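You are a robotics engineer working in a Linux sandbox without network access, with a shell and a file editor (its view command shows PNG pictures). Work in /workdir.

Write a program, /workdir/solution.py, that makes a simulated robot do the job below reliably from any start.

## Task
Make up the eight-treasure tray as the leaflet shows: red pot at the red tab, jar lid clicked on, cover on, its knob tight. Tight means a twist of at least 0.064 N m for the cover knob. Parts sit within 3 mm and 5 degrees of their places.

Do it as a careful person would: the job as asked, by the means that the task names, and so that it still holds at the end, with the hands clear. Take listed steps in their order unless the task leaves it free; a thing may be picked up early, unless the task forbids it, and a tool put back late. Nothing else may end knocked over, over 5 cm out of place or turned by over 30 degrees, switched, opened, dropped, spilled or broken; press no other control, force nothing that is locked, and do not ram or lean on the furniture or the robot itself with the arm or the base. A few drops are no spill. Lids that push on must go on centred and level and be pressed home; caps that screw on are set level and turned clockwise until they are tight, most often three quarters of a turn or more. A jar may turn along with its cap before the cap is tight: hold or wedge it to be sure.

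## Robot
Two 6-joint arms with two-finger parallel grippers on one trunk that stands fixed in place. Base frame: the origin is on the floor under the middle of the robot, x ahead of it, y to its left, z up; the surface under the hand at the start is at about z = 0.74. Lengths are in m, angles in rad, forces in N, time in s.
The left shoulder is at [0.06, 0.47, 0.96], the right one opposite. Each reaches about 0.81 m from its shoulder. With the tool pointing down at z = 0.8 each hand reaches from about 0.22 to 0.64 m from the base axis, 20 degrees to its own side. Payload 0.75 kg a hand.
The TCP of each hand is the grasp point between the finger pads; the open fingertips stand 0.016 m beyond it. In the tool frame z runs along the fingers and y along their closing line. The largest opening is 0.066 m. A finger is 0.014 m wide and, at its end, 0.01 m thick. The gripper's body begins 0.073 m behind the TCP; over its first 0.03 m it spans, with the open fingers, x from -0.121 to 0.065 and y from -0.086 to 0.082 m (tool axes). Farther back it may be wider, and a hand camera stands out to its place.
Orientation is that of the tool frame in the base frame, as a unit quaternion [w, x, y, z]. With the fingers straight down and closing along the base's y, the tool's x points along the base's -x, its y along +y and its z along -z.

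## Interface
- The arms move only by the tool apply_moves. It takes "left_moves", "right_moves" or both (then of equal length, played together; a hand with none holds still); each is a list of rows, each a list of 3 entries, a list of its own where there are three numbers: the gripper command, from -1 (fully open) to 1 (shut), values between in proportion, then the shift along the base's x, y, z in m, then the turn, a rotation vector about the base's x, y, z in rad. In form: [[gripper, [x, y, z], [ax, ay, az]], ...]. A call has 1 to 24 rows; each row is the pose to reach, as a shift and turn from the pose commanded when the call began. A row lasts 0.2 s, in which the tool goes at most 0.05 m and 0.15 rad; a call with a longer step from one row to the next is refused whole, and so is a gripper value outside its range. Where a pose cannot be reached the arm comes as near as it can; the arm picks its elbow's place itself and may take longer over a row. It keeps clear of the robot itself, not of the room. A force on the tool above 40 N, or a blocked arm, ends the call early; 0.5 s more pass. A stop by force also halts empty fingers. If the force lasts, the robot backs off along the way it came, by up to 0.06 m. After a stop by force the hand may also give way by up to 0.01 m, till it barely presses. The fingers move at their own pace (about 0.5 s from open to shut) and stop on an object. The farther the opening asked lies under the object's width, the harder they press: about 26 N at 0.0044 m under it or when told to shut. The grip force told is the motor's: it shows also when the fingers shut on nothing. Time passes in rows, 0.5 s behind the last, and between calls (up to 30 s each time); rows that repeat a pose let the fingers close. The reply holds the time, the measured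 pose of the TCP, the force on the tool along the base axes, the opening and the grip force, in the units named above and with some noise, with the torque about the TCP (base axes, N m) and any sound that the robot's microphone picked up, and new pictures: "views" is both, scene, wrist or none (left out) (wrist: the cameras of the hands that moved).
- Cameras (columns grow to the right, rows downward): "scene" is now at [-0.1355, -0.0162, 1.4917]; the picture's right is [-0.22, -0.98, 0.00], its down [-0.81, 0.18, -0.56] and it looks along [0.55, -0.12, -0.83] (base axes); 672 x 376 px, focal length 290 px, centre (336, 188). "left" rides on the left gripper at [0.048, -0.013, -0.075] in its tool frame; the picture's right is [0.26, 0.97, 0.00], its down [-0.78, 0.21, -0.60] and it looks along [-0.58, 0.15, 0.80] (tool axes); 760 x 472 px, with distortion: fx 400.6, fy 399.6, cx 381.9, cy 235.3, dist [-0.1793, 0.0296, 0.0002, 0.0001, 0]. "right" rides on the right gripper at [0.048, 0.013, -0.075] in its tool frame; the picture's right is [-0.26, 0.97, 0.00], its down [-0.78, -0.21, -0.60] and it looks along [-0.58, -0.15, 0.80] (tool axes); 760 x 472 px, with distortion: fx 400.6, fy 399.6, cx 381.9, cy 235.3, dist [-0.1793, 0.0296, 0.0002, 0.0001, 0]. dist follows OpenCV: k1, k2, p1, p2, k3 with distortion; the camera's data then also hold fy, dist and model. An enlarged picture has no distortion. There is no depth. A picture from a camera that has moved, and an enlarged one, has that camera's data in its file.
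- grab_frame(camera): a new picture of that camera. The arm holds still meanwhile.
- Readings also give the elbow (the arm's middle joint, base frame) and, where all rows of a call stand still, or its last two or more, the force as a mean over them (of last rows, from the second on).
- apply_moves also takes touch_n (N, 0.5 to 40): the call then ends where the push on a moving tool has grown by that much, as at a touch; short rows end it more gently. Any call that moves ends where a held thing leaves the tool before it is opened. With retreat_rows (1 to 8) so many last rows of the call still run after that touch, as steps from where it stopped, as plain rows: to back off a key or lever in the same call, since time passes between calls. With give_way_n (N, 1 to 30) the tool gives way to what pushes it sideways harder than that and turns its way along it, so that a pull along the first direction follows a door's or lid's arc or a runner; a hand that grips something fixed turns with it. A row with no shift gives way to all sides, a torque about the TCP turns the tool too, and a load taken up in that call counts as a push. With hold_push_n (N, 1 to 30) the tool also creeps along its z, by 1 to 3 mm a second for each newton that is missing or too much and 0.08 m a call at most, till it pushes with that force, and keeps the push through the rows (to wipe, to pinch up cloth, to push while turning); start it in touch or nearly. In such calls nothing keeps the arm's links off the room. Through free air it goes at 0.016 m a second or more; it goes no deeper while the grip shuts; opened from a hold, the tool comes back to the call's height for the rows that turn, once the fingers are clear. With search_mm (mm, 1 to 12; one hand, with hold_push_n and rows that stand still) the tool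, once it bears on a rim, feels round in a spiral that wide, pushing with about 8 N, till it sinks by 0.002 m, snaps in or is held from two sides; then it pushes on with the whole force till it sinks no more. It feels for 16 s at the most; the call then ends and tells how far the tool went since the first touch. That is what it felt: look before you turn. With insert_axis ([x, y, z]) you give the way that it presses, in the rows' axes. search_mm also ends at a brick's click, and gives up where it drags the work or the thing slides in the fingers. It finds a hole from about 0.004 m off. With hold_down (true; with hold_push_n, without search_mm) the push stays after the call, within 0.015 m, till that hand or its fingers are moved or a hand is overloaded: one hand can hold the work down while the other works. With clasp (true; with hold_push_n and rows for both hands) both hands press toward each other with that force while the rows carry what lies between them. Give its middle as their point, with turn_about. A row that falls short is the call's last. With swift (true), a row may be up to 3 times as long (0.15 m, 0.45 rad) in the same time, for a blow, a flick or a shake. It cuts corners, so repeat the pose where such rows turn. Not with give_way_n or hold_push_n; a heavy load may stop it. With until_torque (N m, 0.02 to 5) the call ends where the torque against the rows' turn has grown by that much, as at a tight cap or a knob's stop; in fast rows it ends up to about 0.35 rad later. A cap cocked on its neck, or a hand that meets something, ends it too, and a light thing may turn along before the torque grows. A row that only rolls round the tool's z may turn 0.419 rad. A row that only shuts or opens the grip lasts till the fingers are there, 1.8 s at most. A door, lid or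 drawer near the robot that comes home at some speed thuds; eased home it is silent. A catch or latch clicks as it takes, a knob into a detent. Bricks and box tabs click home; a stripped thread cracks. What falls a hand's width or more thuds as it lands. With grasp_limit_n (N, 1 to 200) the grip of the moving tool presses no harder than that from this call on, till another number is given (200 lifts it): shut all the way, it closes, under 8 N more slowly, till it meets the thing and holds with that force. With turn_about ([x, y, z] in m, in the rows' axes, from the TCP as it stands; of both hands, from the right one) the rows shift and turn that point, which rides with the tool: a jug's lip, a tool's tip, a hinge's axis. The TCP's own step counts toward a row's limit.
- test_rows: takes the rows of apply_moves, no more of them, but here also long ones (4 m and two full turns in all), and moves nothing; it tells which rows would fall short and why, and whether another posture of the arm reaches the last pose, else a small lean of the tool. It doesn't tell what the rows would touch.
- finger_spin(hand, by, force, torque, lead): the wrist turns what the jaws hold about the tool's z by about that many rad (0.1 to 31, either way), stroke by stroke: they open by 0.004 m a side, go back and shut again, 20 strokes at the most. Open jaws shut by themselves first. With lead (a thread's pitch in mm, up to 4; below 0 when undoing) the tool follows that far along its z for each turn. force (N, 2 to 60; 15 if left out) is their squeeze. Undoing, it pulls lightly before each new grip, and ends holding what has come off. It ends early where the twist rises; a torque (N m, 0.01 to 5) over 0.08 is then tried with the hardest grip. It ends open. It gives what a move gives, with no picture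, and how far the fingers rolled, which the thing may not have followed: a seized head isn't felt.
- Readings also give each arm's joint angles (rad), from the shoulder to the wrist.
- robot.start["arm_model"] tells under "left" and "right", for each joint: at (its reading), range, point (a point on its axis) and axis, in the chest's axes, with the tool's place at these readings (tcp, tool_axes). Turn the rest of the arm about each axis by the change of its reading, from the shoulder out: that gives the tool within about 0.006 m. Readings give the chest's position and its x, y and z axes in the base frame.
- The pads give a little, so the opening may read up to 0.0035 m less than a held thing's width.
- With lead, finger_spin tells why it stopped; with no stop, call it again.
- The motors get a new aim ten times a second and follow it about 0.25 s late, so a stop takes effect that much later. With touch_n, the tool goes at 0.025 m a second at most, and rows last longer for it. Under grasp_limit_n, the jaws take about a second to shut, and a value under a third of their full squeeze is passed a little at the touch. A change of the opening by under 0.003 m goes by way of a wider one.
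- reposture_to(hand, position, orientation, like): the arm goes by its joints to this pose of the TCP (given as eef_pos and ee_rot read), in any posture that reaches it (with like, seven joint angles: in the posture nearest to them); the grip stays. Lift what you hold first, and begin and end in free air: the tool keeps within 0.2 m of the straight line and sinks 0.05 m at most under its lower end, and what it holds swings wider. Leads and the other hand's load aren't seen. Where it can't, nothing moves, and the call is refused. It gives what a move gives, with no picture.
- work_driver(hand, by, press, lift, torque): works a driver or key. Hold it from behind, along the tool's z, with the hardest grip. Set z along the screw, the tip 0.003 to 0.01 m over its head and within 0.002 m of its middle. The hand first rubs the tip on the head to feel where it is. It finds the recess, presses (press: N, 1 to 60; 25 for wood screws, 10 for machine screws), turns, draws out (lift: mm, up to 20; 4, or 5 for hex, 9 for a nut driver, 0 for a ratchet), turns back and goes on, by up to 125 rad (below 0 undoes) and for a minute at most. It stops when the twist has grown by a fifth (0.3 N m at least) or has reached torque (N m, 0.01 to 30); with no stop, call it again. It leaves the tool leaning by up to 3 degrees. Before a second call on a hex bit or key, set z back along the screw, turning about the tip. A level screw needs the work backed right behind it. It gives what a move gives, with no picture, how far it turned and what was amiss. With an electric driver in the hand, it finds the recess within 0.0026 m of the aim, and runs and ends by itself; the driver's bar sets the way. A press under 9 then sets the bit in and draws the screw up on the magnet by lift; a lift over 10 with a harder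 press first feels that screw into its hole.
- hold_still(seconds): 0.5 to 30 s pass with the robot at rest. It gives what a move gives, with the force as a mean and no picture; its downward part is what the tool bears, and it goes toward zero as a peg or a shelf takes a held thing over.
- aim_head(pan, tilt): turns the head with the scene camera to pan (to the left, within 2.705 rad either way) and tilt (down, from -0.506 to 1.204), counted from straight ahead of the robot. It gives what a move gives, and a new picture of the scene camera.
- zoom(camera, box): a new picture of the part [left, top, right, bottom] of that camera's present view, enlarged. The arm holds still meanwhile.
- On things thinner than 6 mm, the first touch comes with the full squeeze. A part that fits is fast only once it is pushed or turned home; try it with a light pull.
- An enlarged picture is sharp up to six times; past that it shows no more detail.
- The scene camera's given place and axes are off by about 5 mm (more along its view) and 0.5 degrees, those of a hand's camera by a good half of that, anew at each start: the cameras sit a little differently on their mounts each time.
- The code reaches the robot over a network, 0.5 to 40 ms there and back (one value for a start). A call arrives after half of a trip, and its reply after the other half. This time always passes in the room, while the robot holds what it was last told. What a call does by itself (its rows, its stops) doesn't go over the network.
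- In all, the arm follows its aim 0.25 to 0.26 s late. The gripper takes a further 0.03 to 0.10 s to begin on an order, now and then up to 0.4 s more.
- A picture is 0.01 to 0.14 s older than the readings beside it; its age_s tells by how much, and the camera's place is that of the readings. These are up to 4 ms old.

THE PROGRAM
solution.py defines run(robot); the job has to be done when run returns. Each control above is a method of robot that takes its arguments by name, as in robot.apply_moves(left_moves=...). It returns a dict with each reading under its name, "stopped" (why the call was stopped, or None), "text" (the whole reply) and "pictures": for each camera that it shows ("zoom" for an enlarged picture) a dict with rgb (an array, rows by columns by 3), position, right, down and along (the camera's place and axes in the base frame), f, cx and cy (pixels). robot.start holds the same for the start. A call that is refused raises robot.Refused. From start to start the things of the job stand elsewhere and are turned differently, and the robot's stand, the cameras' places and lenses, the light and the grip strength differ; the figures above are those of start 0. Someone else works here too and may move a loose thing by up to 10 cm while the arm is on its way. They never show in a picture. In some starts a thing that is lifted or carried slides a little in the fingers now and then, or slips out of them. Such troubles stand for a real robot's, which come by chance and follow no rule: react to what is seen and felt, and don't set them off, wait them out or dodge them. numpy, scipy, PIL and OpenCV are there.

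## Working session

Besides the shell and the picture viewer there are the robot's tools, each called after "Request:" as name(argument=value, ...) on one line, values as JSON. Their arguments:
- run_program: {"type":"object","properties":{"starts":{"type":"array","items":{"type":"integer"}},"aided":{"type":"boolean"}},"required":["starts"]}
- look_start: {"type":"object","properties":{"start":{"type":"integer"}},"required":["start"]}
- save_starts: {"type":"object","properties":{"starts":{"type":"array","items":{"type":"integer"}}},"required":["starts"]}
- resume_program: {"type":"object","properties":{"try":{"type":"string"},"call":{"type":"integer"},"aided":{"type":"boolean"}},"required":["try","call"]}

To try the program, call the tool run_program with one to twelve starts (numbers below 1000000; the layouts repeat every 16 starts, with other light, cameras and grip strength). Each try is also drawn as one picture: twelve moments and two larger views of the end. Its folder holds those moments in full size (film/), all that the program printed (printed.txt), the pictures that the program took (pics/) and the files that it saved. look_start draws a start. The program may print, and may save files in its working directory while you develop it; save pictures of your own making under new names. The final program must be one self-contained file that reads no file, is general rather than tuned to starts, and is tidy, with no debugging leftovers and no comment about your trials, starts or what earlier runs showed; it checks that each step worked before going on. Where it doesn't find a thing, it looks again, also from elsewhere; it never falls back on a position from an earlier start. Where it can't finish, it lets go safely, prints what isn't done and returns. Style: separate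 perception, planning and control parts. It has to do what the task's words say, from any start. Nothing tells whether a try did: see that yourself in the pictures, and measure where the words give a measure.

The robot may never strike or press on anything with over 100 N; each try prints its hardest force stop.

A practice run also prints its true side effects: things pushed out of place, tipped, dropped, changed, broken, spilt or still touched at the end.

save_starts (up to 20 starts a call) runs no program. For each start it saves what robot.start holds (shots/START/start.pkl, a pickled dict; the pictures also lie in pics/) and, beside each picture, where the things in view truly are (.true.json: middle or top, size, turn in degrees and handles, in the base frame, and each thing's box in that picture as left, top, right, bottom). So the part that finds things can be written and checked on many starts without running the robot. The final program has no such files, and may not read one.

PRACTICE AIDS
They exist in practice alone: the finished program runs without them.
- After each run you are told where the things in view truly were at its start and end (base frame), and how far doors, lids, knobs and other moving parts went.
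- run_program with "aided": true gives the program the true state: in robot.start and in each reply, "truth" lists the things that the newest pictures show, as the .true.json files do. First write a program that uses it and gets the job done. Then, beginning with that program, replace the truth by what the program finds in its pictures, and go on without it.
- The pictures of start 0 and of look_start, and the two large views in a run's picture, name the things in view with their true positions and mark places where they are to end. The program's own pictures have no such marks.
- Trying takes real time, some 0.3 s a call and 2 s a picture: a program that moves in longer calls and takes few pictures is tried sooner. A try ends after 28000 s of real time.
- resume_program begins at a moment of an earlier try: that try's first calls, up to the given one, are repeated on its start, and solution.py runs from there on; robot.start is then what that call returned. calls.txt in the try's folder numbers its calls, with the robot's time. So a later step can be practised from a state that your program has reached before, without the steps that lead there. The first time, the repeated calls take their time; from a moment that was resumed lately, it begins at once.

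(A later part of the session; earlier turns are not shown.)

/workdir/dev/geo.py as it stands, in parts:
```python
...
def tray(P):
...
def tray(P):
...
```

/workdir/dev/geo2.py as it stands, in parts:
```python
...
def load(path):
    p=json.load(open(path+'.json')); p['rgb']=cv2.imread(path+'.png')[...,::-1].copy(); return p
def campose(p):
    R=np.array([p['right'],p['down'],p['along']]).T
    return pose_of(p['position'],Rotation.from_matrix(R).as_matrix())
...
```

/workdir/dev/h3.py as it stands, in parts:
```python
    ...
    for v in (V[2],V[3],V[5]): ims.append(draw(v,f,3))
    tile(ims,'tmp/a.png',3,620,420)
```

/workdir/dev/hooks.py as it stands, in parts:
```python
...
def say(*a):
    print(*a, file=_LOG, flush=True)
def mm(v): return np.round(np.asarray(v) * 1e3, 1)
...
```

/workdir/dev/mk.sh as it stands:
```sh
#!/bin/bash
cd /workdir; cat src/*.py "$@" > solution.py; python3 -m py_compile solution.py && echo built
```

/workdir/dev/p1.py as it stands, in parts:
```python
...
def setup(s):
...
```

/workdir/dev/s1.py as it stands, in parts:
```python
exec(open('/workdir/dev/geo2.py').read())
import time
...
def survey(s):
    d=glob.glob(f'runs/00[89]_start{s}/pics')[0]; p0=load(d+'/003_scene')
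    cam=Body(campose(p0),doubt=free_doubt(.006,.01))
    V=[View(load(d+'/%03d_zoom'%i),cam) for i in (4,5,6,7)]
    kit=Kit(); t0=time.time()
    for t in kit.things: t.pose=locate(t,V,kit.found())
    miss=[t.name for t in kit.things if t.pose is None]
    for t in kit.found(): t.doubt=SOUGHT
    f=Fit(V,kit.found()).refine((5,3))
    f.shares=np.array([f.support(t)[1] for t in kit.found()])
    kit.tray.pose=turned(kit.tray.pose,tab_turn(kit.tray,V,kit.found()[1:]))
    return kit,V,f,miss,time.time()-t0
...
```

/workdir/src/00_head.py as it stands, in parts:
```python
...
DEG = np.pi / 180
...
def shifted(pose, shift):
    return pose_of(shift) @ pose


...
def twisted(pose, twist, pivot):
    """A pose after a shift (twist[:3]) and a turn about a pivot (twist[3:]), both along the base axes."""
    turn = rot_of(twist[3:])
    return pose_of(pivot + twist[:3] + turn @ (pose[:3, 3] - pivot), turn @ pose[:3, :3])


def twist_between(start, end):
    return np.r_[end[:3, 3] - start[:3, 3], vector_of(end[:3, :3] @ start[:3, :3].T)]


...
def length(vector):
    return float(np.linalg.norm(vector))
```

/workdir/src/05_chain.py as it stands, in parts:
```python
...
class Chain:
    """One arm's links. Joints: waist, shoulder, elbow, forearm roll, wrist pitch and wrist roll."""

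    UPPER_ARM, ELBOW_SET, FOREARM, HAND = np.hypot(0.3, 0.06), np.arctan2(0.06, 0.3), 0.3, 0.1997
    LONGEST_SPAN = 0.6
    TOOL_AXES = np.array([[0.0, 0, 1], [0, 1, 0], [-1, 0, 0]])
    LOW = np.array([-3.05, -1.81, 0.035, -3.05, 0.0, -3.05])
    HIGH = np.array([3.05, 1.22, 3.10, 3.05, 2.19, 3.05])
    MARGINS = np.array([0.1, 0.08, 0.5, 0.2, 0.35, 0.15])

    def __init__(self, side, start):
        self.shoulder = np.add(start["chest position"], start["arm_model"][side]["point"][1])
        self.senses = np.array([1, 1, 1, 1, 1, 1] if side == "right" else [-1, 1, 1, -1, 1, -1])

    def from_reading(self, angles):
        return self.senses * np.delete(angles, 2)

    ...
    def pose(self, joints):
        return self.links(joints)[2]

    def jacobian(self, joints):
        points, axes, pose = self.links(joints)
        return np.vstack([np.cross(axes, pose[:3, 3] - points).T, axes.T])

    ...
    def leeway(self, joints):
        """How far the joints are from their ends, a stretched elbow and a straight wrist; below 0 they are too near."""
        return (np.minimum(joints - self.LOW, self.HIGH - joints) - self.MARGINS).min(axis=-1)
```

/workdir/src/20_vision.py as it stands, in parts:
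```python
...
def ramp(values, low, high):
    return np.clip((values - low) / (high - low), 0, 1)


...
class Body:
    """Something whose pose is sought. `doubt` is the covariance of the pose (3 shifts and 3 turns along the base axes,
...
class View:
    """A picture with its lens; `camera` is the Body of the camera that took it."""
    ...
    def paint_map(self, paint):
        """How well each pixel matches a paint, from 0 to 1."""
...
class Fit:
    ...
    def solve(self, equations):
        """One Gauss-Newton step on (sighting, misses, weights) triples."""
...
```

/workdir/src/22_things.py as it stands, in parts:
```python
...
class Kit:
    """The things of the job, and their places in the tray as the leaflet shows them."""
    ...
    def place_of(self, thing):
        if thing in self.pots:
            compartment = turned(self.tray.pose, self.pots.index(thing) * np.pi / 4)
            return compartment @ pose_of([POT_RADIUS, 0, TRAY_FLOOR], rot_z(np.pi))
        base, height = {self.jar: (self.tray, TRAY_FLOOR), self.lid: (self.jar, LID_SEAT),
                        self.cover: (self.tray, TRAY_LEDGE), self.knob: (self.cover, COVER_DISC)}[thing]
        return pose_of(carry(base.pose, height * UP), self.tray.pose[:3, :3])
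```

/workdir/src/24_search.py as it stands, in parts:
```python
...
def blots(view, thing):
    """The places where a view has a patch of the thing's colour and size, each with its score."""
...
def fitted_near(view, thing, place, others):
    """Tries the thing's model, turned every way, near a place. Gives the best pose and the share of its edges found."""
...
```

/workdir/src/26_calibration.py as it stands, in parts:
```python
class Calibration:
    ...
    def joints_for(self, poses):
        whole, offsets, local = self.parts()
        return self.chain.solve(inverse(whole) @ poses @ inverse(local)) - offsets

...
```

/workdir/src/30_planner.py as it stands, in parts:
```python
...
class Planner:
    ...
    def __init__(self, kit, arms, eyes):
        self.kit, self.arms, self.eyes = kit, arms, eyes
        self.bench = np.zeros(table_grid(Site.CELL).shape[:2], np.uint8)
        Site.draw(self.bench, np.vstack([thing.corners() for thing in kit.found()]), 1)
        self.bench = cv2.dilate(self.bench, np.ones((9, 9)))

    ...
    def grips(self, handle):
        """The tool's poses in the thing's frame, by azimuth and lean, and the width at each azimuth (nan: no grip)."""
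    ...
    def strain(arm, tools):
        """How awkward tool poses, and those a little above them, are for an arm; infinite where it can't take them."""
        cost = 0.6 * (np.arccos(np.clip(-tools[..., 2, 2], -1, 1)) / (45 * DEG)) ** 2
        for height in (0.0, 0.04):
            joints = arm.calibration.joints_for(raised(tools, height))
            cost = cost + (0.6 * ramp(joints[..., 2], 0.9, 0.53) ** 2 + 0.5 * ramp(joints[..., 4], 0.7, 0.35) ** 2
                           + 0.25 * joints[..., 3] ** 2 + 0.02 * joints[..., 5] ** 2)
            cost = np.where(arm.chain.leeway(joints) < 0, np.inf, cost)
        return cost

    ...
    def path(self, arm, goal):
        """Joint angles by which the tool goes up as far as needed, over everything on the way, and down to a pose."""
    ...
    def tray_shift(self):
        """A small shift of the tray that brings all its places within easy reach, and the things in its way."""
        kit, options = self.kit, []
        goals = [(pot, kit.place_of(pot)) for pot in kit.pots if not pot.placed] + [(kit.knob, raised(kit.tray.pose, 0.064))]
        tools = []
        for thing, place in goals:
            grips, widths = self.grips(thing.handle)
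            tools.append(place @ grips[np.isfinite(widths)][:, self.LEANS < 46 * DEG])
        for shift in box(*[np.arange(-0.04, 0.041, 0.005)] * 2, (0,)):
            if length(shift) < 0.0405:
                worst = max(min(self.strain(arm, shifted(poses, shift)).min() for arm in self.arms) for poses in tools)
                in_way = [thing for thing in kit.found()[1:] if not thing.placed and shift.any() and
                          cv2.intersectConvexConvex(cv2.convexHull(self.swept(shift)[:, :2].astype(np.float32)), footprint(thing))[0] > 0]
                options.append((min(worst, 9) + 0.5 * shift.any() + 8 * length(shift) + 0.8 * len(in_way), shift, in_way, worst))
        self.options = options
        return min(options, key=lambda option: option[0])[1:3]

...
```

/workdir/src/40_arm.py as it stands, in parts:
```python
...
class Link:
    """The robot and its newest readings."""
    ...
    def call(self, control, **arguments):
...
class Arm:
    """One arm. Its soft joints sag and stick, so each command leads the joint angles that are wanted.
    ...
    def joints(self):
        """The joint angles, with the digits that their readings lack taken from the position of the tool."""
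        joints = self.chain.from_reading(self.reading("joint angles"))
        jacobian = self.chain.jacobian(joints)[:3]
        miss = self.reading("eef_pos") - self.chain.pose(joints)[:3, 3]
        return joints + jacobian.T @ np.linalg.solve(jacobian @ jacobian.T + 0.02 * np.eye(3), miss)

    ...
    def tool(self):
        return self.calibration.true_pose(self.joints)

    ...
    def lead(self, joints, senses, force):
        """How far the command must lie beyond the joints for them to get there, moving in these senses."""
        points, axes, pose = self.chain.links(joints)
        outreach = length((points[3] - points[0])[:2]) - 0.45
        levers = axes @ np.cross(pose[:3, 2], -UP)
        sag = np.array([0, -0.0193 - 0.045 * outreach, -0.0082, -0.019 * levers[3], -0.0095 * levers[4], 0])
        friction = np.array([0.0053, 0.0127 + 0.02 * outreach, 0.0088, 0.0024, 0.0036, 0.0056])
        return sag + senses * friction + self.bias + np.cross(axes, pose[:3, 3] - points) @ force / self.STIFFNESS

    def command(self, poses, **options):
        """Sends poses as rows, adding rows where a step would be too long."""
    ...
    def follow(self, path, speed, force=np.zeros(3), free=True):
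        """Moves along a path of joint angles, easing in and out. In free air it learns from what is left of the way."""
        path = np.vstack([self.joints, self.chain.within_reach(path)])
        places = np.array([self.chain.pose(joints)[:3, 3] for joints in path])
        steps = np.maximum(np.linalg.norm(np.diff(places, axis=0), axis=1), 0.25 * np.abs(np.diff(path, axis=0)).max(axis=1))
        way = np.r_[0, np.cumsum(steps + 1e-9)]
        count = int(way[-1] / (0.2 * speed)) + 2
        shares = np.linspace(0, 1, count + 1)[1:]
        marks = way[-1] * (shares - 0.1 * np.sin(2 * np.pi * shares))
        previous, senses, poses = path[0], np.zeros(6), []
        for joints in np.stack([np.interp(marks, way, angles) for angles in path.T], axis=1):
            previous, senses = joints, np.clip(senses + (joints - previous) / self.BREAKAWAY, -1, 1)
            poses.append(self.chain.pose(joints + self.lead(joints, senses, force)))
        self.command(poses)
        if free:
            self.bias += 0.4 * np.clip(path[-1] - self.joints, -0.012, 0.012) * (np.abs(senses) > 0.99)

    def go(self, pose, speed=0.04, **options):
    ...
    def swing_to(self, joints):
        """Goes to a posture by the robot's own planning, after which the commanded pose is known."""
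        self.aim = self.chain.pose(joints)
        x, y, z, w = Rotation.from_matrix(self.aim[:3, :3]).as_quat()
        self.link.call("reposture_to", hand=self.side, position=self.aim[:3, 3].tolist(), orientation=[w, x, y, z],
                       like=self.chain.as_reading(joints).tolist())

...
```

```bash
cd /workdir; cat > dev/p2.py <<'E'
exec(open('/workdir/dev/p1.py').read().split("if __name__")[0])
for s,sh in ((0,[0,0,0]),(4,[-.03,.025,0])):
  kit,arms,pl=setup(s); print(kit.tray.pose[:3,3]*1e3)
  for t in kit.pots[2:6]:
    g,w=pl.grips(t.handle); T=shifted(kit.place_of(t)@g[np.isfinite(w)],sh)
    for a in arms:
        q=a.calibration.joints_for(T); l=a.chain.leeway(q); i=np.unravel_index(l.argmax(),l.shape)
        print(t.name,a.side,i[0],round(pl.LEANS[i[1]]/DEG),q[i],l[i].round(2),T[i][:3,3].round(3)*1e3, [round(x/DEG) for x in pl.LEANS[l[i[0]]>0]])
E
python3 dev/p2.py
```

```text
[512.8  -24.84 740.  ]
orange pot left 2 50 [-0.74  1.29  0.29 -0.82  0.89  1.21] -0.25 [513. -95. 799.] []
orange pot right 3 30 [ 0.81  0.77  1.35 -0.58  0.72  1.19] 0.37 [ 509. -103.  801.] [0, 5, 10, 15, 20, 25, 30, 35, 40, 45, 50]
purple pot left 2 50 [-0.84  1.19  0.67  0.1   0.4  -0.13] -0.05 [563. -74. 799.] []
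purple pot right 3 30 [ 0.63  0.88  1.15  0.14  0.6  -0.25] 0.25 [565. -82. 801.] [15, 20, 25, 30, 35]
yellow pot left 2 50 [-0.93  1.29  0.2   0.85  0.96 -1.29] -0.34 [583. -25. 799.] []
yellow pot right 2 50 [ 0.88  1.14  0.79 -0.94  0.82  1.4 ] 0.0 [583. -25. 799.] [50]
blue pot left 1 35 [-0.7   0.95  1.04 -0.09  0.54  0.15] 0.19 [564.  34. 800.] [25, 30, 35, 40]
blue pot right 2 40 [ 0.78  1.09  0.8   0.01  0.56 -0.02] 0.05 [564.  26. 800.] [40, 45]
[614.39  73.51 740.  ]
orange pot left 3 50 [-0.89  1.13  0.81  0.94  0.82 -1.42] 0.01 [576.  21. 799.] [50]
orange pot right 3 50 [ 0.93  1.29  0.29 -0.85  0.97  1.3 ] -0.24 [576.  21. 799.] []
purple pot left 2 45 [-0.6   1.08  0.85 -0.32  0.45  0.43] 0.06 [634.  48. 800.] [45]
purple pot right 3 50 [ 0.71  1.29  0.26  0.11  0.51 -0.14] -0.27 [634.  38. 799.] []
yellow pot left 2 50 [-0.7   1.13  0.81  0.9   0.68 -1.26] 0.01 [655.  98. 799.] [50]
yellow pot right 2 50 [ 0.91  1.28 -1.34 -0.84  0.96  1.27] -1.87 [655.  98. 799.] []
blue pot left 1 35 [-0.44  0.93  1.08 -0.37  0.58  0.61] 0.21 [637. 156. 800.] [20, 25, 30, 35, 40, 45]
blue pot right 2 50 [ 0.83  1.28 -0.89 -0.08  0.51  0.1 ] -1.43 [634. 148. 799.] []
```

```bash
cd /workdir; python3 - <<'E'
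import pickle
st=pickle.load(open('shots/0/start.pkl','rb'))
print(st['arm_model']['right']['range'])
E
cat > dev/x5.py <<'E'
def run(robot):
    link=Link(robot); R=Arm(link,'right'); c=R.chain
    q=np.array([0.9,0.9,0.9,0,1.0,0]); R.swing_to(q)
    for sh,el in ((0.9,0.6),(0.95,0.5),(0.95,0.42),(0.95,0.35),(1.0,0.28),(1.1,0.5),(1.17,0.5),(1.21,0.5),(1.24,0.5),(1.26,0.45),(1.1,0.6)):
        q=np.array([0.9,sh,el,0,0.5,0]); q0=c.solve(R.aim) if False else None
        R.command([twisted(R.aim,twist_between(R.aim,c.pose(q))*k/6,R.aim[:3,3]) for k in range(1,7)])
        say(sh,el,mm(R.joints-q),mm(R.tool[:3,3]),link.readings['text'][:0], [l for l in link.readings['text'].split('\n') if 'reach' in l or 'short' in l])
    say(link.readings['text'])
    say(link.call('grab_frame',camera='right').keys())
E
dev/mk.sh dev/hooks.py dev/x5.py
```

```text
[[-3.05433, 3.05433], [-1.81514, 1.22173], [0.0, 0.0], [0.03491, 3.10669], [-3.05433, 3.05433], [-1.8326, 2.19911], [-3.05433, 3.05433]]
built
```

Request:
run_program(starts=[0], aided=true)

```text
start 0: the program ran to its end; ended at 20 s after 13 calls; force stops 0; side effects: none; picture: runs/011_start0/film.png
truly, at the start (base frame, m): lacquer tray middle [0.505, -0.025, 0.755], turned -90.0 degrees; red snack pot middle [0.316, -0.135, 0.765], turned -88.0 degrees; teal snack pot middle [0.432, -0.239, 0.765], turned -85.0 degrees; orange snack pot middle [0.304, 0.333, 0.765], turned 84.0 degrees; purple snack pot middle [0.312, 0.098, 0.765], turned -92.0 degrees; yellow snack pot middle [0.578, -0.262, 0.765], turned 5.0 degrees; blue snack pot middle [0.33, -0.017, 0.765], turned -94.0 degrees; pink snack pot middle [0.315, -0.263, 0.765], turned -80.0 degrees; green snack pot middle [0.328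, 0.225, 0.765], turned -88.0 degrees; seed jar middle [0.342, -0.38, 0.763], turned -100.0 degrees; tray cover middle [0.506, 0.247, 0.767], turned -91.0 degrees; jar lid middle [0.476, -0.346, 0.746], turned 91.0 degrees; cover knob middle [0.61, -0.359, 0.753], turned 167.0 degrees; side board middle [0.47, -0.57, 0.795], turned -90.0 degrees; sign board middle [0.554, -0.57, 0.813], turned -90.0 degrees; side board middle [0.512, -0.57, 0.795], turned -90.0 degrees
truly, at the end (base frame, m): lacquer tray middle [0.505, -0.025, 0.755], turned -90.0 degrees; red snack pot middle [0.316, -0.135, 0.765], turned -88.0 degrees; teal snack pot middle [0.432, -0.239, 0.765], turned -85.0 degrees; orange snack pot middle [0.304, 0.333, 0.765], turned 84.0 degrees; purple snack pot middle [0.312, 0.098, 0.765], turned -92.0 degrees; yellow snack pot middle [0.578, -0.262, 0.765], turned 5.0 degrees; blue snack pot middle [0.33, -0.017, 0.765], turned -94.0 degrees; pink snack pot middle [0.315, -0.263, 0.765], turned -80.0 degrees; green snack pot middle [0.328, 0.225, 0.765], turned -88.0 degrees; seed jar middle [0.342, -0.38, 0.763], turned -100.0 degrees; tray cover middle [0.506, 0.247, 0.767], turned -91.0 degrees; cover knob middle [0.61, -0.359, 0.753], turned 167.0 degrees; leaflet middle [0.748, -0.005, 0.873], turned -90.0 degrees
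```

```bash
cd /workdir; cat runs/011_start0/dev.txt
```

```text
0.9 0.6 [ -3.1  21.   48.4 -12.    9.8  -2. ] [528.7 114.8 997. ]  []
0.95 0.5 [ -3.4  23.8  47.5 -21.1  16.6  -3. ] [ 535.9  122.  1004. ]  []
0.95 0.42 [ -4.1  46.3  47.4 -11.9  24.6 -21. ] [ 539.1  126.6 1023.8]  []
0.95 0.35 [ -4.1  64.1  60.  -13.9  26.9 -35. ] [ 541.3  129.1 1037.3]  []
1.0 0.28 [ -4.4  55.3  54.6 -11.9  26.9 -40. ] [ 544.4  132.9 1041.9]  []
1.1 0.5 [-4.5 16.3 14.3  9.1  0.5 -7. ] [537.3 127.  913.8]  []
1.17 0.5 [-4.7 15.  12.4 -7.   3.4  5. ] [535.4 122.1 861.8]  []
1.21 0.5 [-4.7 11.7 16.9  0.  -3.  -2. ] [532.3 119.3 832.9]  []
1.24 0.5 [ -4.6 -11.2  55.3 -12.  -23.6   5. ] [529.8 114.5 813.5]  []
1.26 0.45 [ -4.6 -28.9 102.7 -11.9 -19.9   5. ] [529.5 114.2 812.4]  ['right hand out of reach, approached as far as the arm can: row 2 (row 2: joint 2 at its end (1 is at the shoulder); short by 0.003 m and 0.0 rad)']
1.1 0.6 [ -3.8  12.1  74.9  -4.8 -13.1   2. ] [523.1 108.2 845.6]  []
time_s: 19.8
left_eef_pos: [0.3427, 0.0899, 0.9851]
left_ee_rot: [-0.003, -0.002, 1.0, 0.004]
left_contact_force: [-0.7, 0.5, 0.6]
left_torque: [0.02, 0.0, 0.03]
left_finger_gap: 0.0661
left_grasp_force: 0.1
left_joint angles: [0.932, 0.421, 0.0, 1.234, 0.0, 1.497, 0.934]
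left_elbow: [0.1689, 0.3281, 1.2073]
right_eef_pos: [0.5231, 0.1082, 0.8456]
right_ee_rot: [0.379, -0.393, 0.818, 0.181]
right_contact_force: [6.5, 6.6, -2.4]
right_torque: [-0.09, 0.04, 0.01]
right_finger_gap: 0.0659
right_grasp_force: 0.1
right_joint angles: [0.895, 1.112, 0.0, 0.675, -0.005, 0.487, 0.002]
right_elbow: [0.2434, -0.2405, 1.0391]
right joints allow a turn about the tool's z of: [2.967, -2.967]
chest position: [0.0, -0.0002, 0.96]
chest axes: [[1.0, 0.0, 0.0], [0.0, 1.0, 0.0], [0.0, 0.0, 1.0]]
head pan, tilt: [-0.223, 0.974]
dict_keys(['stopped', 'text', 'taken', 'truth', 'pictures'])
```

```bash
cd /workdir; cat > dev/ed.py <<'E'
def edit(p,*pairs):
    p='/workdir/'+p; s=open(p).read()
    for a,b in pairs:
        assert s.count(a)>=1,(p,a)
        s=s.replace(a,b)
    open(p,'w').write(s)
def between(p,a,b,new):
    p='/workdir/'+p; s=open(p).read(); i=s.index(a); j=s.index(b,i) if b else len(s)
    open(p,'w').write(s[:i]+new+s[j:])
E
python3 - <<'E'
exec(open('dev/ed.py').read())
edit('src/05_chain.py',("MARGINS = np.array([0.1, 0.08, 0.5,","MARGINS = np.array([0.1, 0.03, 0.5,"))
edit('src/30_planner.py',("cv2.dilate(self.bench, np.ones((9, 9)))","cv2.dilate(self.bench, np.ones((17, 41)))"),
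("0.6 * ramp(joints[..., 2], 0.9, 0.53) ** 2 + 0.5 * ramp(joints[..., 4], 0.7, 0.35) ** 2\n                           + 0.25",
 "0.5 * ramp(joints[..., 1], 1.03, 1.19) ** 2 + 0.5 * ramp(joints[..., 2], 0.9, 0.53) ** 2\n                           + 0.5 * ramp(joints[..., 4], 0.7, 0.35) ** 2 + 0.25"),
("np.arange(-0.04, 0.041, 0.005)","0.005 * np.arange(-8, 9)"),("self.LEANS < 46 * DEG",":"),
("min(worst, 9) + 0.5 * shift.any() + 8 * length(shift)","min(worst, 9) + 0.5 * shift.any() + 15 * length(shift)"),
("grips[np.isfinite(widths)][:, :]","grips[np.isfinite(widths)]"))
edit('src/40_arm.py',("            poses.append(self.chain.pose(joints + self.lead(joints, senses, force)))\n","            pose = self.chain.pose(joints + self.lead(joints, senses, force))\n            poses.append(twisted(pose, self.bias, pose[:3, 3]))\n"),
("senses * friction + self.bias +","senses * friction +"),
("            self.bias += 0.4 * np.clip(path[-1] - self.joints, -0.012, 0.012) * (np.abs(senses) > 0.99)\n",
 "            left = self.chain.jacobian(path[-1]) @ ((path[-1] - self.joints) * (np.abs(senses) > 0.99))\n            self.bias += 0.4 * left / max(1.0, length(left[:3]) / 0.008, length(left[3:]) / 0.03)\n"))
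E
cat > dev/s2.py <<'E'
exec(open('/workdir/dev/geo2.py').read())
s=12
d=glob.glob(f'runs/00[89]_start{s}/pics')[0]; cam=Body(campose(load(d+'/003_scene')))
V=[View(load(d+'/%03d_zoom'%i),cam) for i in (4,5,6,7)]; kit=Kit(); t=kit.cover
L=sorted([(sc,pl,k) for k,v in enumerate(V) for sc,pl in blots(v,t)],key=lambda x:-x[0])
print(len(L))
for i,(sc,pl,k) in enumerate(L):
    if abs(pl[0]-.5)<.05 and abs(pl[1]-.24)<.05: print(i,sc,pl*1e3,k,fitted_near(V[k],t,pl,[]))
cv2.imwrite('tmp/a.png',np.vstack([np.hstack([np.clip(V[k].image[...,::-1]*200,0,255),np.repeat(V[k].paint_map('trim')[...,None],3,2)*255]) for k in (0,2)]))
E
python3 dev/s2.py
```

```text
186
0 0.61197096 [525. 251. 740.] 0 (array([[ 1.  , -0.01, -0.  ,  0.52],
       [ 0.01,  1.  , -0.  ,  0.25],
       [ 0.  ,  0.  ,  1.  ,  0.74],
       [ 0.  ,  0.  ,  0.  ,  1.  ]]), np.float64(0.4605782876810016))
1 0.61157477 [525. 251. 740.] 2 (array([[ 1.  , -0.02, -0.  ,  0.53],
       [ 0.02,  1.  ,  0.  ,  0.26],
       [ 0.  , -0.  ,  1.  ,  0.74],
       [ 0.  ,  0.  ,  0.  ,  1.  ]]), np.float64(0.4305732484076433))[ WARN:0@1.737] global loadsave.cpp:1063 imwrite_ Unsupported depth image for selected encoder is fallbacked to CV_8U.
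```

View /workdir/tmp/a.png

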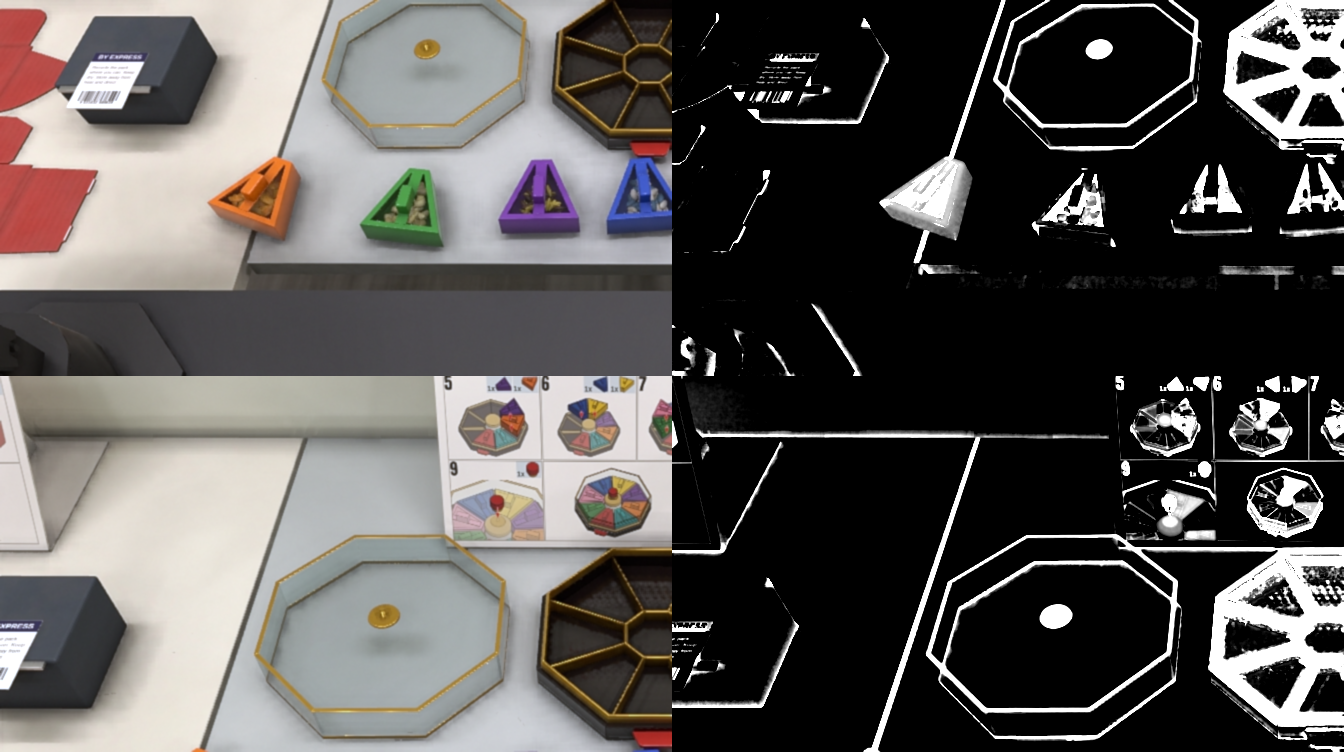

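```bash
cd /workdir && ls -la . src dev && wc -l src/*.py && cat src/00_head.py src/05_chain.py src/10_shapes.py
```

```text
.:
total 116
drwxr-xr-x 10 agent agent  4096 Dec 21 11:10 .
drwxr-xr-x 22 root  root   4096 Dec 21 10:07 ..
drwxr-xr-x  2 agent agent  4096 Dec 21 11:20 __pycache__
drwxr-xr-x  2 agent agent  4096 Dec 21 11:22 dev
drwxr-xr-x  2 agent agent  4096 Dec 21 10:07 pics
drwxr-xr-x 26 agent agent  4096 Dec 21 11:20 runs
drwxr-xr-x 18 agent agent  4096 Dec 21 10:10 shots
-rw-r--r--  1 agent agent 74646 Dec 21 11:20 solution.py
drwxr-xr-x  2 agent agent  4096 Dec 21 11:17 src
drwxr-xr-x  3 agent agent  4096 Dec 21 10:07 start0
drwxr-xr-x  2 agent agent  4096 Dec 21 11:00 tmp

dev:
total 180
drwxr-xr-x  2 agent agent 4096 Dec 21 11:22 .
drwxr-xr-x 10 agent agent 4096 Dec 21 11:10 ..
-rw-r--r--  1 agent agent 2789 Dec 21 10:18 base.py
-rw-r--r--  1 agent agent 1525 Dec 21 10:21 base2.py
-rw-r--r--  1 agent agent  552 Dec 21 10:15 e2.py
-rw-r--r--  1 agent agent 1450 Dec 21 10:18 e3.py
-rw-r--r--  1 agent agent 1652 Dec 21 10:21 e4.py
-rw-r--r--  1 agent agent  313 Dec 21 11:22 ed.py
-rw-r--r--  1 agent agent  591 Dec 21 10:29 g1.py
-rw-r--r--  1 agent agent 1812 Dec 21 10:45 g10.py
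-rw-r--r--  1 agent agent 1794 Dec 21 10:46 g11.py
-rw-r--r--  1 agent agent 1873 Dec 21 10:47 g12.py
-rw-r--r--  1 agent agent 1359 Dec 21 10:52 g13.py
-rw-r--r--  1 agent agent 1065 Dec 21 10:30 g2.py
-rw-r--r--  1 agent agent 2111 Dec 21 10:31 g3.py
-rw-r--r--  1 agent agent 1533 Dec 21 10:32 g4.py
-rw-r--r--  1 agent agent  854 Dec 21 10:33 g5.py
-rw-r--r--  1 agent agent  618 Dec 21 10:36 g6.py
-rw-r--r--  1 agent agent 1551 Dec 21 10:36 g7.py
-rw-r--r--  1 agent agent 1165 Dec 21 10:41 g8.py
-rw-r--r--  1 agent agent  674 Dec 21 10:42 g9.py
-rw-r--r--  1 agent agent 8681 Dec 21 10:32 geo.py
-rw-r--r--  1 agent agent 4360 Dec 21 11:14 geo2.py
-rw-r--r--  1 agent agent  815 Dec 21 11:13 h1.py
-rw-r--r--  1 agent agent  611 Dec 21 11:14 h2.py
-rw-r--r--  1 agent agent 4287 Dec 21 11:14 h3.py
-rw-r--r--  1 agent agent 2579 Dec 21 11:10 hooks.py
-rw-r--r--  1 agent agent  747 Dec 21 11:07 k1.py
-rw-r--r--  1 agent agent 1414 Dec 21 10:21 kin.py
-rwxr-xr-x  1 agent agent  106 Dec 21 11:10 mk.sh
-rw-r--r--  1 agent agent  898 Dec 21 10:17 mont.py
-rw-r--r--  1 agent agent 2173 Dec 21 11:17 p1.py
-rw-r--r--  1 agent agent  532 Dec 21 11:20 p2.py
-rw-r--r--  1 agent agent 1775 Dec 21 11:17 s1.py
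-rw-r--r--  1 agent agent  603 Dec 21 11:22 s2.py
-rw-r--r--  1 agent agent 1630 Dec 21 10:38 x1.py
-rw-r--r--  1 agent agent 1911 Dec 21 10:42 x2.py
-rw-r--r--  1 agent agent 2564 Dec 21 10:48 x3.py
-rw-r--r--  1 agent agent 4353 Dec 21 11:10 x4.py
-rw-r--r--  1 agent agent  687 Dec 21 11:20 x5.py

src:
total 100
drwxr-xr-x  2 agent agent  4096 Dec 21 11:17 .
drwxr-xr-x 10 agent agent  4096 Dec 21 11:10 ..
-rw-r--r--  1 agent agent  2961 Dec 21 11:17 00_head.py
-rw-r--r--  1 agent agent  3746 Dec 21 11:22 05_chain.py
-rw-r--r--  1 agent agent  5077 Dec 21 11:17 10_shapes.py
-rw-r--r--  1 agent agent  5342 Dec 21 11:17 15_models.py
-rw-r--r--  1 agent agent 17300 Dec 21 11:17 20_vision.py
-rw-r--r--  1 agent agent  4013 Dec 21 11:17 22_things.py
-rw-r--r--  1 agent agent  5086 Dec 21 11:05 24_search.py
-rw-r--r--  1 agent agent  2611 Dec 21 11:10 26_calibration.py
-rw-r--r--  1 agent agent  5497 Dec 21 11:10 28_eyes.py
-rw-r--r--  1 agent agent 13179 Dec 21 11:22 30_planner.py
-rw-r--r--  1 agent agent  6728 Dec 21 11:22 40_arm.py
  114 src/00_head.py
   67 src/05_chain.py
  104 src/10_shapes.py
   90 src/15_models.py
  329 src/20_vision.py
   77 src/22_things.py
  100 src/24_search.py
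   50 src/26_calibration.py
  104 src/28_eyes.py
  222 src/30_planner.py
  131 src/40_arm.py
 1388 total
"""Makes up the eight-treasure tray: jar, lid, eight pots, cover and knob, in the leaflet's order.

Parts of this file: geometry, models of the things, perception, planning, control and the job itself.
Poses are 4 x 4 matrices in the base frame; lengths are in m and angles in rad.
"""
import functools
import itertools

import cv2
import numpy as np
from scipy.linalg import block_diag
from scipy.spatial import ConvexHull
from scipy.spatial.transform import Rotation

DEG = np.pi / 180
UP = np.array([0.0, 0.0, 1.0])
DOWN = np.diag([-1.0, 1.0, -1.0])
TABLE_Z = 0.74


class Trouble(Exception):
    """A step cannot be done."""


# ======================================================================================================
# Geometry
# ======================================================================================================

def rot_x(angle):
    c, s = np.cos(angle), np.sin(angle)
    return np.array([[1, 0, 0], [0, c, -s], [0, s, c]])


def rot_y(angle):
    c, s = np.cos(angle), np.sin(angle)
    return np.array([[c, 0, s], [0, 1, 0], [-s, 0, c]])


def rot_z(angle):
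    c, s = np.cos(angle), np.sin(angle)
    return np.array([[c, -s, 0], [s, c, 0], [0, 0, 1]])


def rot_of(vector):
    return cv2.Rodrigues(np.asarray(vector, float))[0]


def vector_of(rotation):
    return Rotation.from_matrix(rotation).as_rotvec()


def pose_of(place=(0, 0, 0), rotation=None):
    pose = np.eye(4)
    pose[:3, 3] = place
    if rotation is not None:
        pose[:3, :3] = rotation
    return pose


def inverse(pose):
    return pose_of(-pose[:3, :3].T @ pose[:3, 3], pose[:3, :3].T)


def carry(pose, points):
    """Points of a pose's own frame, in the frame that the pose is given in."""
    return np.asarray(points) @ pose[:3, :3].T + pose[:3, 3]


def shifted(pose, shift):
    return pose_of(shift) @ pose


def raised(pose, height):
    return shifted(pose, height * UP)


def turned(pose, angle):
    """A pose turned about the upright through its own origin."""
    return pose_of(pose[:3, 3], rot_z(angle) @ pose[:3, :3])


def standing(place, yaw):
    return pose_of([place[0], place[1], TABLE_Z], rot_z(yaw))


def twisted(pose, twist, pivot):
    """A pose after a shift (twist[:3]) and a turn about a pivot (twist[3:]), both along the base axes."""
    turn = rot_of(twist[3:])
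    return pose_of(pivot + twist[:3] + turn @ (pose[:3, 3] - pivot), turn @ pose[:3, :3])


def twist_between(start, end):
    return np.r_[end[:3, 3] - start[:3, 3], vector_of(end[:3, :3] @ start[:3, :3].T)]


def yaw_of(pose):
    return np.arctan2(pose[1, 0] - pose[0, 1], pose[0, 0] + pose[1, 1])


def tilt_of(pose):
    return np.arccos(np.clip(pose[2, 2], -1, 1))


def wrapped(angle, period=2 * np.pi):
    return (angle + period / 2) % period - period / 2


def unit(vectors):
    return vectors / np.maximum(np.linalg.norm(vectors, axis=-1, keepdims=True), 1e-12)


def length(vector):
    return float(np.linalg.norm(vector))


# ======================================================================================================
# Kinematics
# ======================================================================================================

class Chain:
    """One arm's links. Joints: waist, shoulder, elbow, forearm roll, wrist pitch and wrist roll."""

    UPPER_ARM, ELBOW_SET, FOREARM, HAND = np.hypot(0.3, 0.06), np.arctan2(0.06, 0.3), 0.3, 0.1997
    LONGEST_SPAN = 0.6
    TOOL_AXES = np.array([[0.0, 0, 1], [0, 1, 0], [-1, 0, 0]])
    LOW = np.array([-3.05, -1.81, 0.035, -3.05, 0.0, -3.05])
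    HIGH = np.array([3.05, 1.22, 3.10, 3.05, 2.19, 3.05])
    MARGINS = np.array([0.1, 0.03, 0.5, 0.2, 0.35, 0.15])

    def __init__(self, side, start):
        self.shoulder = np.add(start["chest position"], start["arm_model"][side]["point"][1])
        self.senses = np.array([1, 1, 1, 1, 1, 1] if side == "right" else [-1, 1, 1, -1, 1, -1])

    def from_reading(self, angles):
        return self.senses * np.delete(angles, 2)

    def as_reading(self, joints):
        return np.insert(self.senses * joints, 2, 0.0)

    def links(self, joints):
        """A point on each joint's axis, the axes, and the tool's pose."""
        waist = rot_z(joints[0])
        upper = waist @ rot_y(joints[1] + self.ELBOW_SET)
        forearm = waist @ rot_y(joints[1] + joints[2] - np.pi / 2) @ rot_x(joints[3])
        hand = forearm @ rot_y(joints[4]) @ rot_x(joints[5])
        elbow = self.shoulder + self.UPPER_ARM * upper[:, 2]
        wrist = elbow + self.FOREARM * forearm[:, 0]
        return (np.array([self.shoulder, self.shoulder, elbow, wrist, wrist, wrist]),
                np.array([UP, waist[:, 1], waist[:, 1], forearm[:, 0], forearm[:, 1], hand[:, 0]]),
                pose_of(wrist + self.HAND * hand[:, 0], hand @ self.TOOL_AXES))

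    def pose(self, joints):
        return self.links(joints)[2]

    def jacobian(self, joints):
        points, axes, pose = self.links(joints)
        return np.vstack([np.cross(axes, pose[:3, 3] - points).T, axes.T])

    def solve(self, poses):
        """The joints for one tool pose or an array of them; beyond the arm's reach the elbow comes out overstretched."""
        wrist = poses[..., :3, 3] - self.HAND * poses[..., :3, 2] - self.shoulder
        beyond = np.maximum(np.linalg.norm(wrist, axis=-1) - self.LONGEST_SPAN, 0)
        span = np.clip(np.linalg.norm(wrist, axis=-1), 0.05, self.LONGEST_SPAN)
        waist = np.arctan2(wrist[..., 1], wrist[..., 0])
        rise = np.arcsin(unit(wrist)[..., 2])
        corner = [np.arccos(np.clip((a * a + span * span - b * b) / (2 * a * span), -1, 1))
                  for a, b in ((self.UPPER_ARM, self.FOREARM), (self.FOREARM, self.UPPER_ARM))]
        shoulder, pitch = np.pi / 2 - rise - corner[0] - self.ELBOW_SET, corner[1] - rise
        cw, sw, cp, sp = np.cos(waist), np.sin(waist), np.cos(pitch), np.sin(pitch)
        forearm = np.stack([cw * cp, sw * cp, -sp, -sw, cw, 0 * cw, cw * sp, sw * sp, cp], axis=-1)
        hand = forearm.reshape(*waist.shape, 3, 3) @ poses[..., :3, :3] @ self.TOOL_AXES.T
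        elbow = pitch - shoulder + np.pi / 2 - 15 * beyond
        return np.stack([waist, shoulder, elbow, np.arctan2(hand[..., 1, 0], -hand[..., 2, 0]),
                         np.arccos(np.clip(hand[..., 0, 0], -1, 1)), np.arctan2(hand[..., 0, 1], hand[..., 0, 2])], axis=-1)

    def within_reach(self, joints):
        return np.clip(joints, self.LOW + [0, 0, 0.43, 0, 0.2, 0], self.HIGH)

    def leeway(self, joints):
        """How far the joints are from their ends, a stretched elbow and a straight wrist; below 0 they are too near."""
        return (np.minimum(joints - self.LOW, self.HIGH - joints) - self.MARGINS).min(axis=-1)

# ======================================================================================================
# Models: convex solids, with the edges by which they show in a picture
# ======================================================================================================

def along_edge(start, end, spacing):
    count = max(1, int(length(end - start) / spacing))
    return start + np.outer((np.arange(count) + 0.5) / count, end - start)


class Solid:
    """A convex body. With a paint, its outline is looked for; without one it only hides what is behind it."""

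    def __init__(self, corners, paint=None, shows=None, spacing=0.0025):
        hull = ConvexHull(corners)
        self.corners, self.paint = hull.points[hull.vertices], paint
        self.planes = hull.equations[np.unique(hull.equations.round(6) + 0.0, axis=0, return_index=True)[1]]
        self.centre = (self.corners.min(axis=0) + self.corners.max(axis=0)) / 2
        self.radius = np.linalg.norm(self.corners - self.centre, axis=1).max()
        rows = []
        for face, neighbours in enumerate(hull.neighbors if paint else []):
            for other in neighbours[neighbours > face]:
                normals = hull.equations[[face, other], :3]
                start, end = hull.points[np.intersect1d(hull.simplices[face], hull.simplices[other])]
                if normals[0] @ normals[1] < 0.99999 and (shows is None or shows(start, end)):
                    rows += [[point, unit(end - start), *normals] for point in along_edge(start, end, spacing)]
        self.edges = np.array(rows).reshape(-1, 4, 3)

    def outline(self, eye):
        """Point, direction and inward direction of the edges that bound the solid as seen from an eye."""
        facing = np.einsum("nkj,nj->nk", self.edges[:, 2:], eye - self.edges[:, 0])
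        edges = self.edges[facing[:, 0] * facing[:, 1] < 0]
        return np.stack([edges[:, 0], edges[:, 1], -unit(edges[:, 2] + edges[:, 3])], axis=1)

    def cuts(self, starts, ends, margin=0.0):
        """Which of the straight lines from starts to ends pass through the solid, grown by a margin."""
        ends = np.broadcast_to(ends, starts.shape)
        run = ends - starts
        share = np.clip(np.einsum("nj,nj->n", self.centre - starts, run) / np.einsum("nj,nj->n", run, run), 0, 1)
        near = np.linalg.norm(starts + share[:, None] * run - self.centre, axis=1) < self.radius + abs(margin)
        if near.any():
            height = starts[near] @ self.planes[:, :3].T + self.planes[:, 3] - margin
            slope = run[near] @ self.planes[:, :3].T
            slope[np.abs(slope) < 1e-12] = 1e-12
            crossing = -height / slope
            enter = np.where(slope < 0, crossing, 0).max(axis=1)
            leave = np.where(slope > 0, crossing, 1).min(axis=1)
            near[near] = np.maximum(enter, 0) < np.minimum(leave, 1)
        return near


class Border:
    """The border of a level face that is lighter than what lies next to it.

    The corners run counterclockwise round the face as seen from above. With `fold`, the face ends at a wall that
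    goes down, and the border counts only where that wall is in sight.
    """

    def __init__(self, corners, paint, fold=False, closed=True, spacing=0.0025):
        corners = np.asarray(corners, float)
        pairs = zip(corners, np.roll(corners, -1, axis=0) if closed else corners[1:])
        self.edges = np.array([[point, unit(end - start), np.cross(UP, unit(end - start))]
                               for start, end in pairs for point in along_edge(start, end, spacing)])
        self.paint, self.fold = paint, fold

    def outline(self, eye):
        sight = unit(eye - self.edges[:, 0])
        shown = sight[:, 2] > 0.12
        if self.fold:
            shown &= np.einsum("nj,nj->n", sight, self.edges[:, 2]) < -0.15
        return self.edges[shown]


class Shape:
    """`glass` holds the solids that are in the way of the hand and not of the eye."""

    def __init__(self, solids, borders=(), glass=()):
        self.solids, self.borders, self.glass = list(solids), list(borders), list(glass)
        self.hull = Solid(np.vstack([solid.corners for solid in self.solids]))


def ring(radius, z, count=40):
    angles = np.arange(count) * 2 * np.pi / count
    return np.stack([radius * np.cos(angles), radius * np.sin(angles), np.full(count, z)], axis=1)


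def octagon(apothem, z):
    return ring(apothem / np.cos(np.pi / 8), z, 8) @ rot_z(np.pi / 8).T


def turned_body(profile, count=40):
    return np.vstack([ring(radius, z, count) for radius, z in profile])


def box(xs, ys, zs):
    return np.array(list(itertools.product(xs, ys, zs)), float)


def octagon_walls(section, paint, shown_above=-1.0):
    """The eight sides of an octagonal ring with a convex section of (apothem, z) corners."""
    side = np.array([[a, sign * a * np.tan(np.pi / 8), z] for a, z in section for sign in (-1, 1)])
    return [Solid(side @ rot_z(k * np.pi / 4).T, paint, lambda a, b: length(a - b) > 0.02 and a[2] > shown_above, 0.004)
            for k in range(8)]
```

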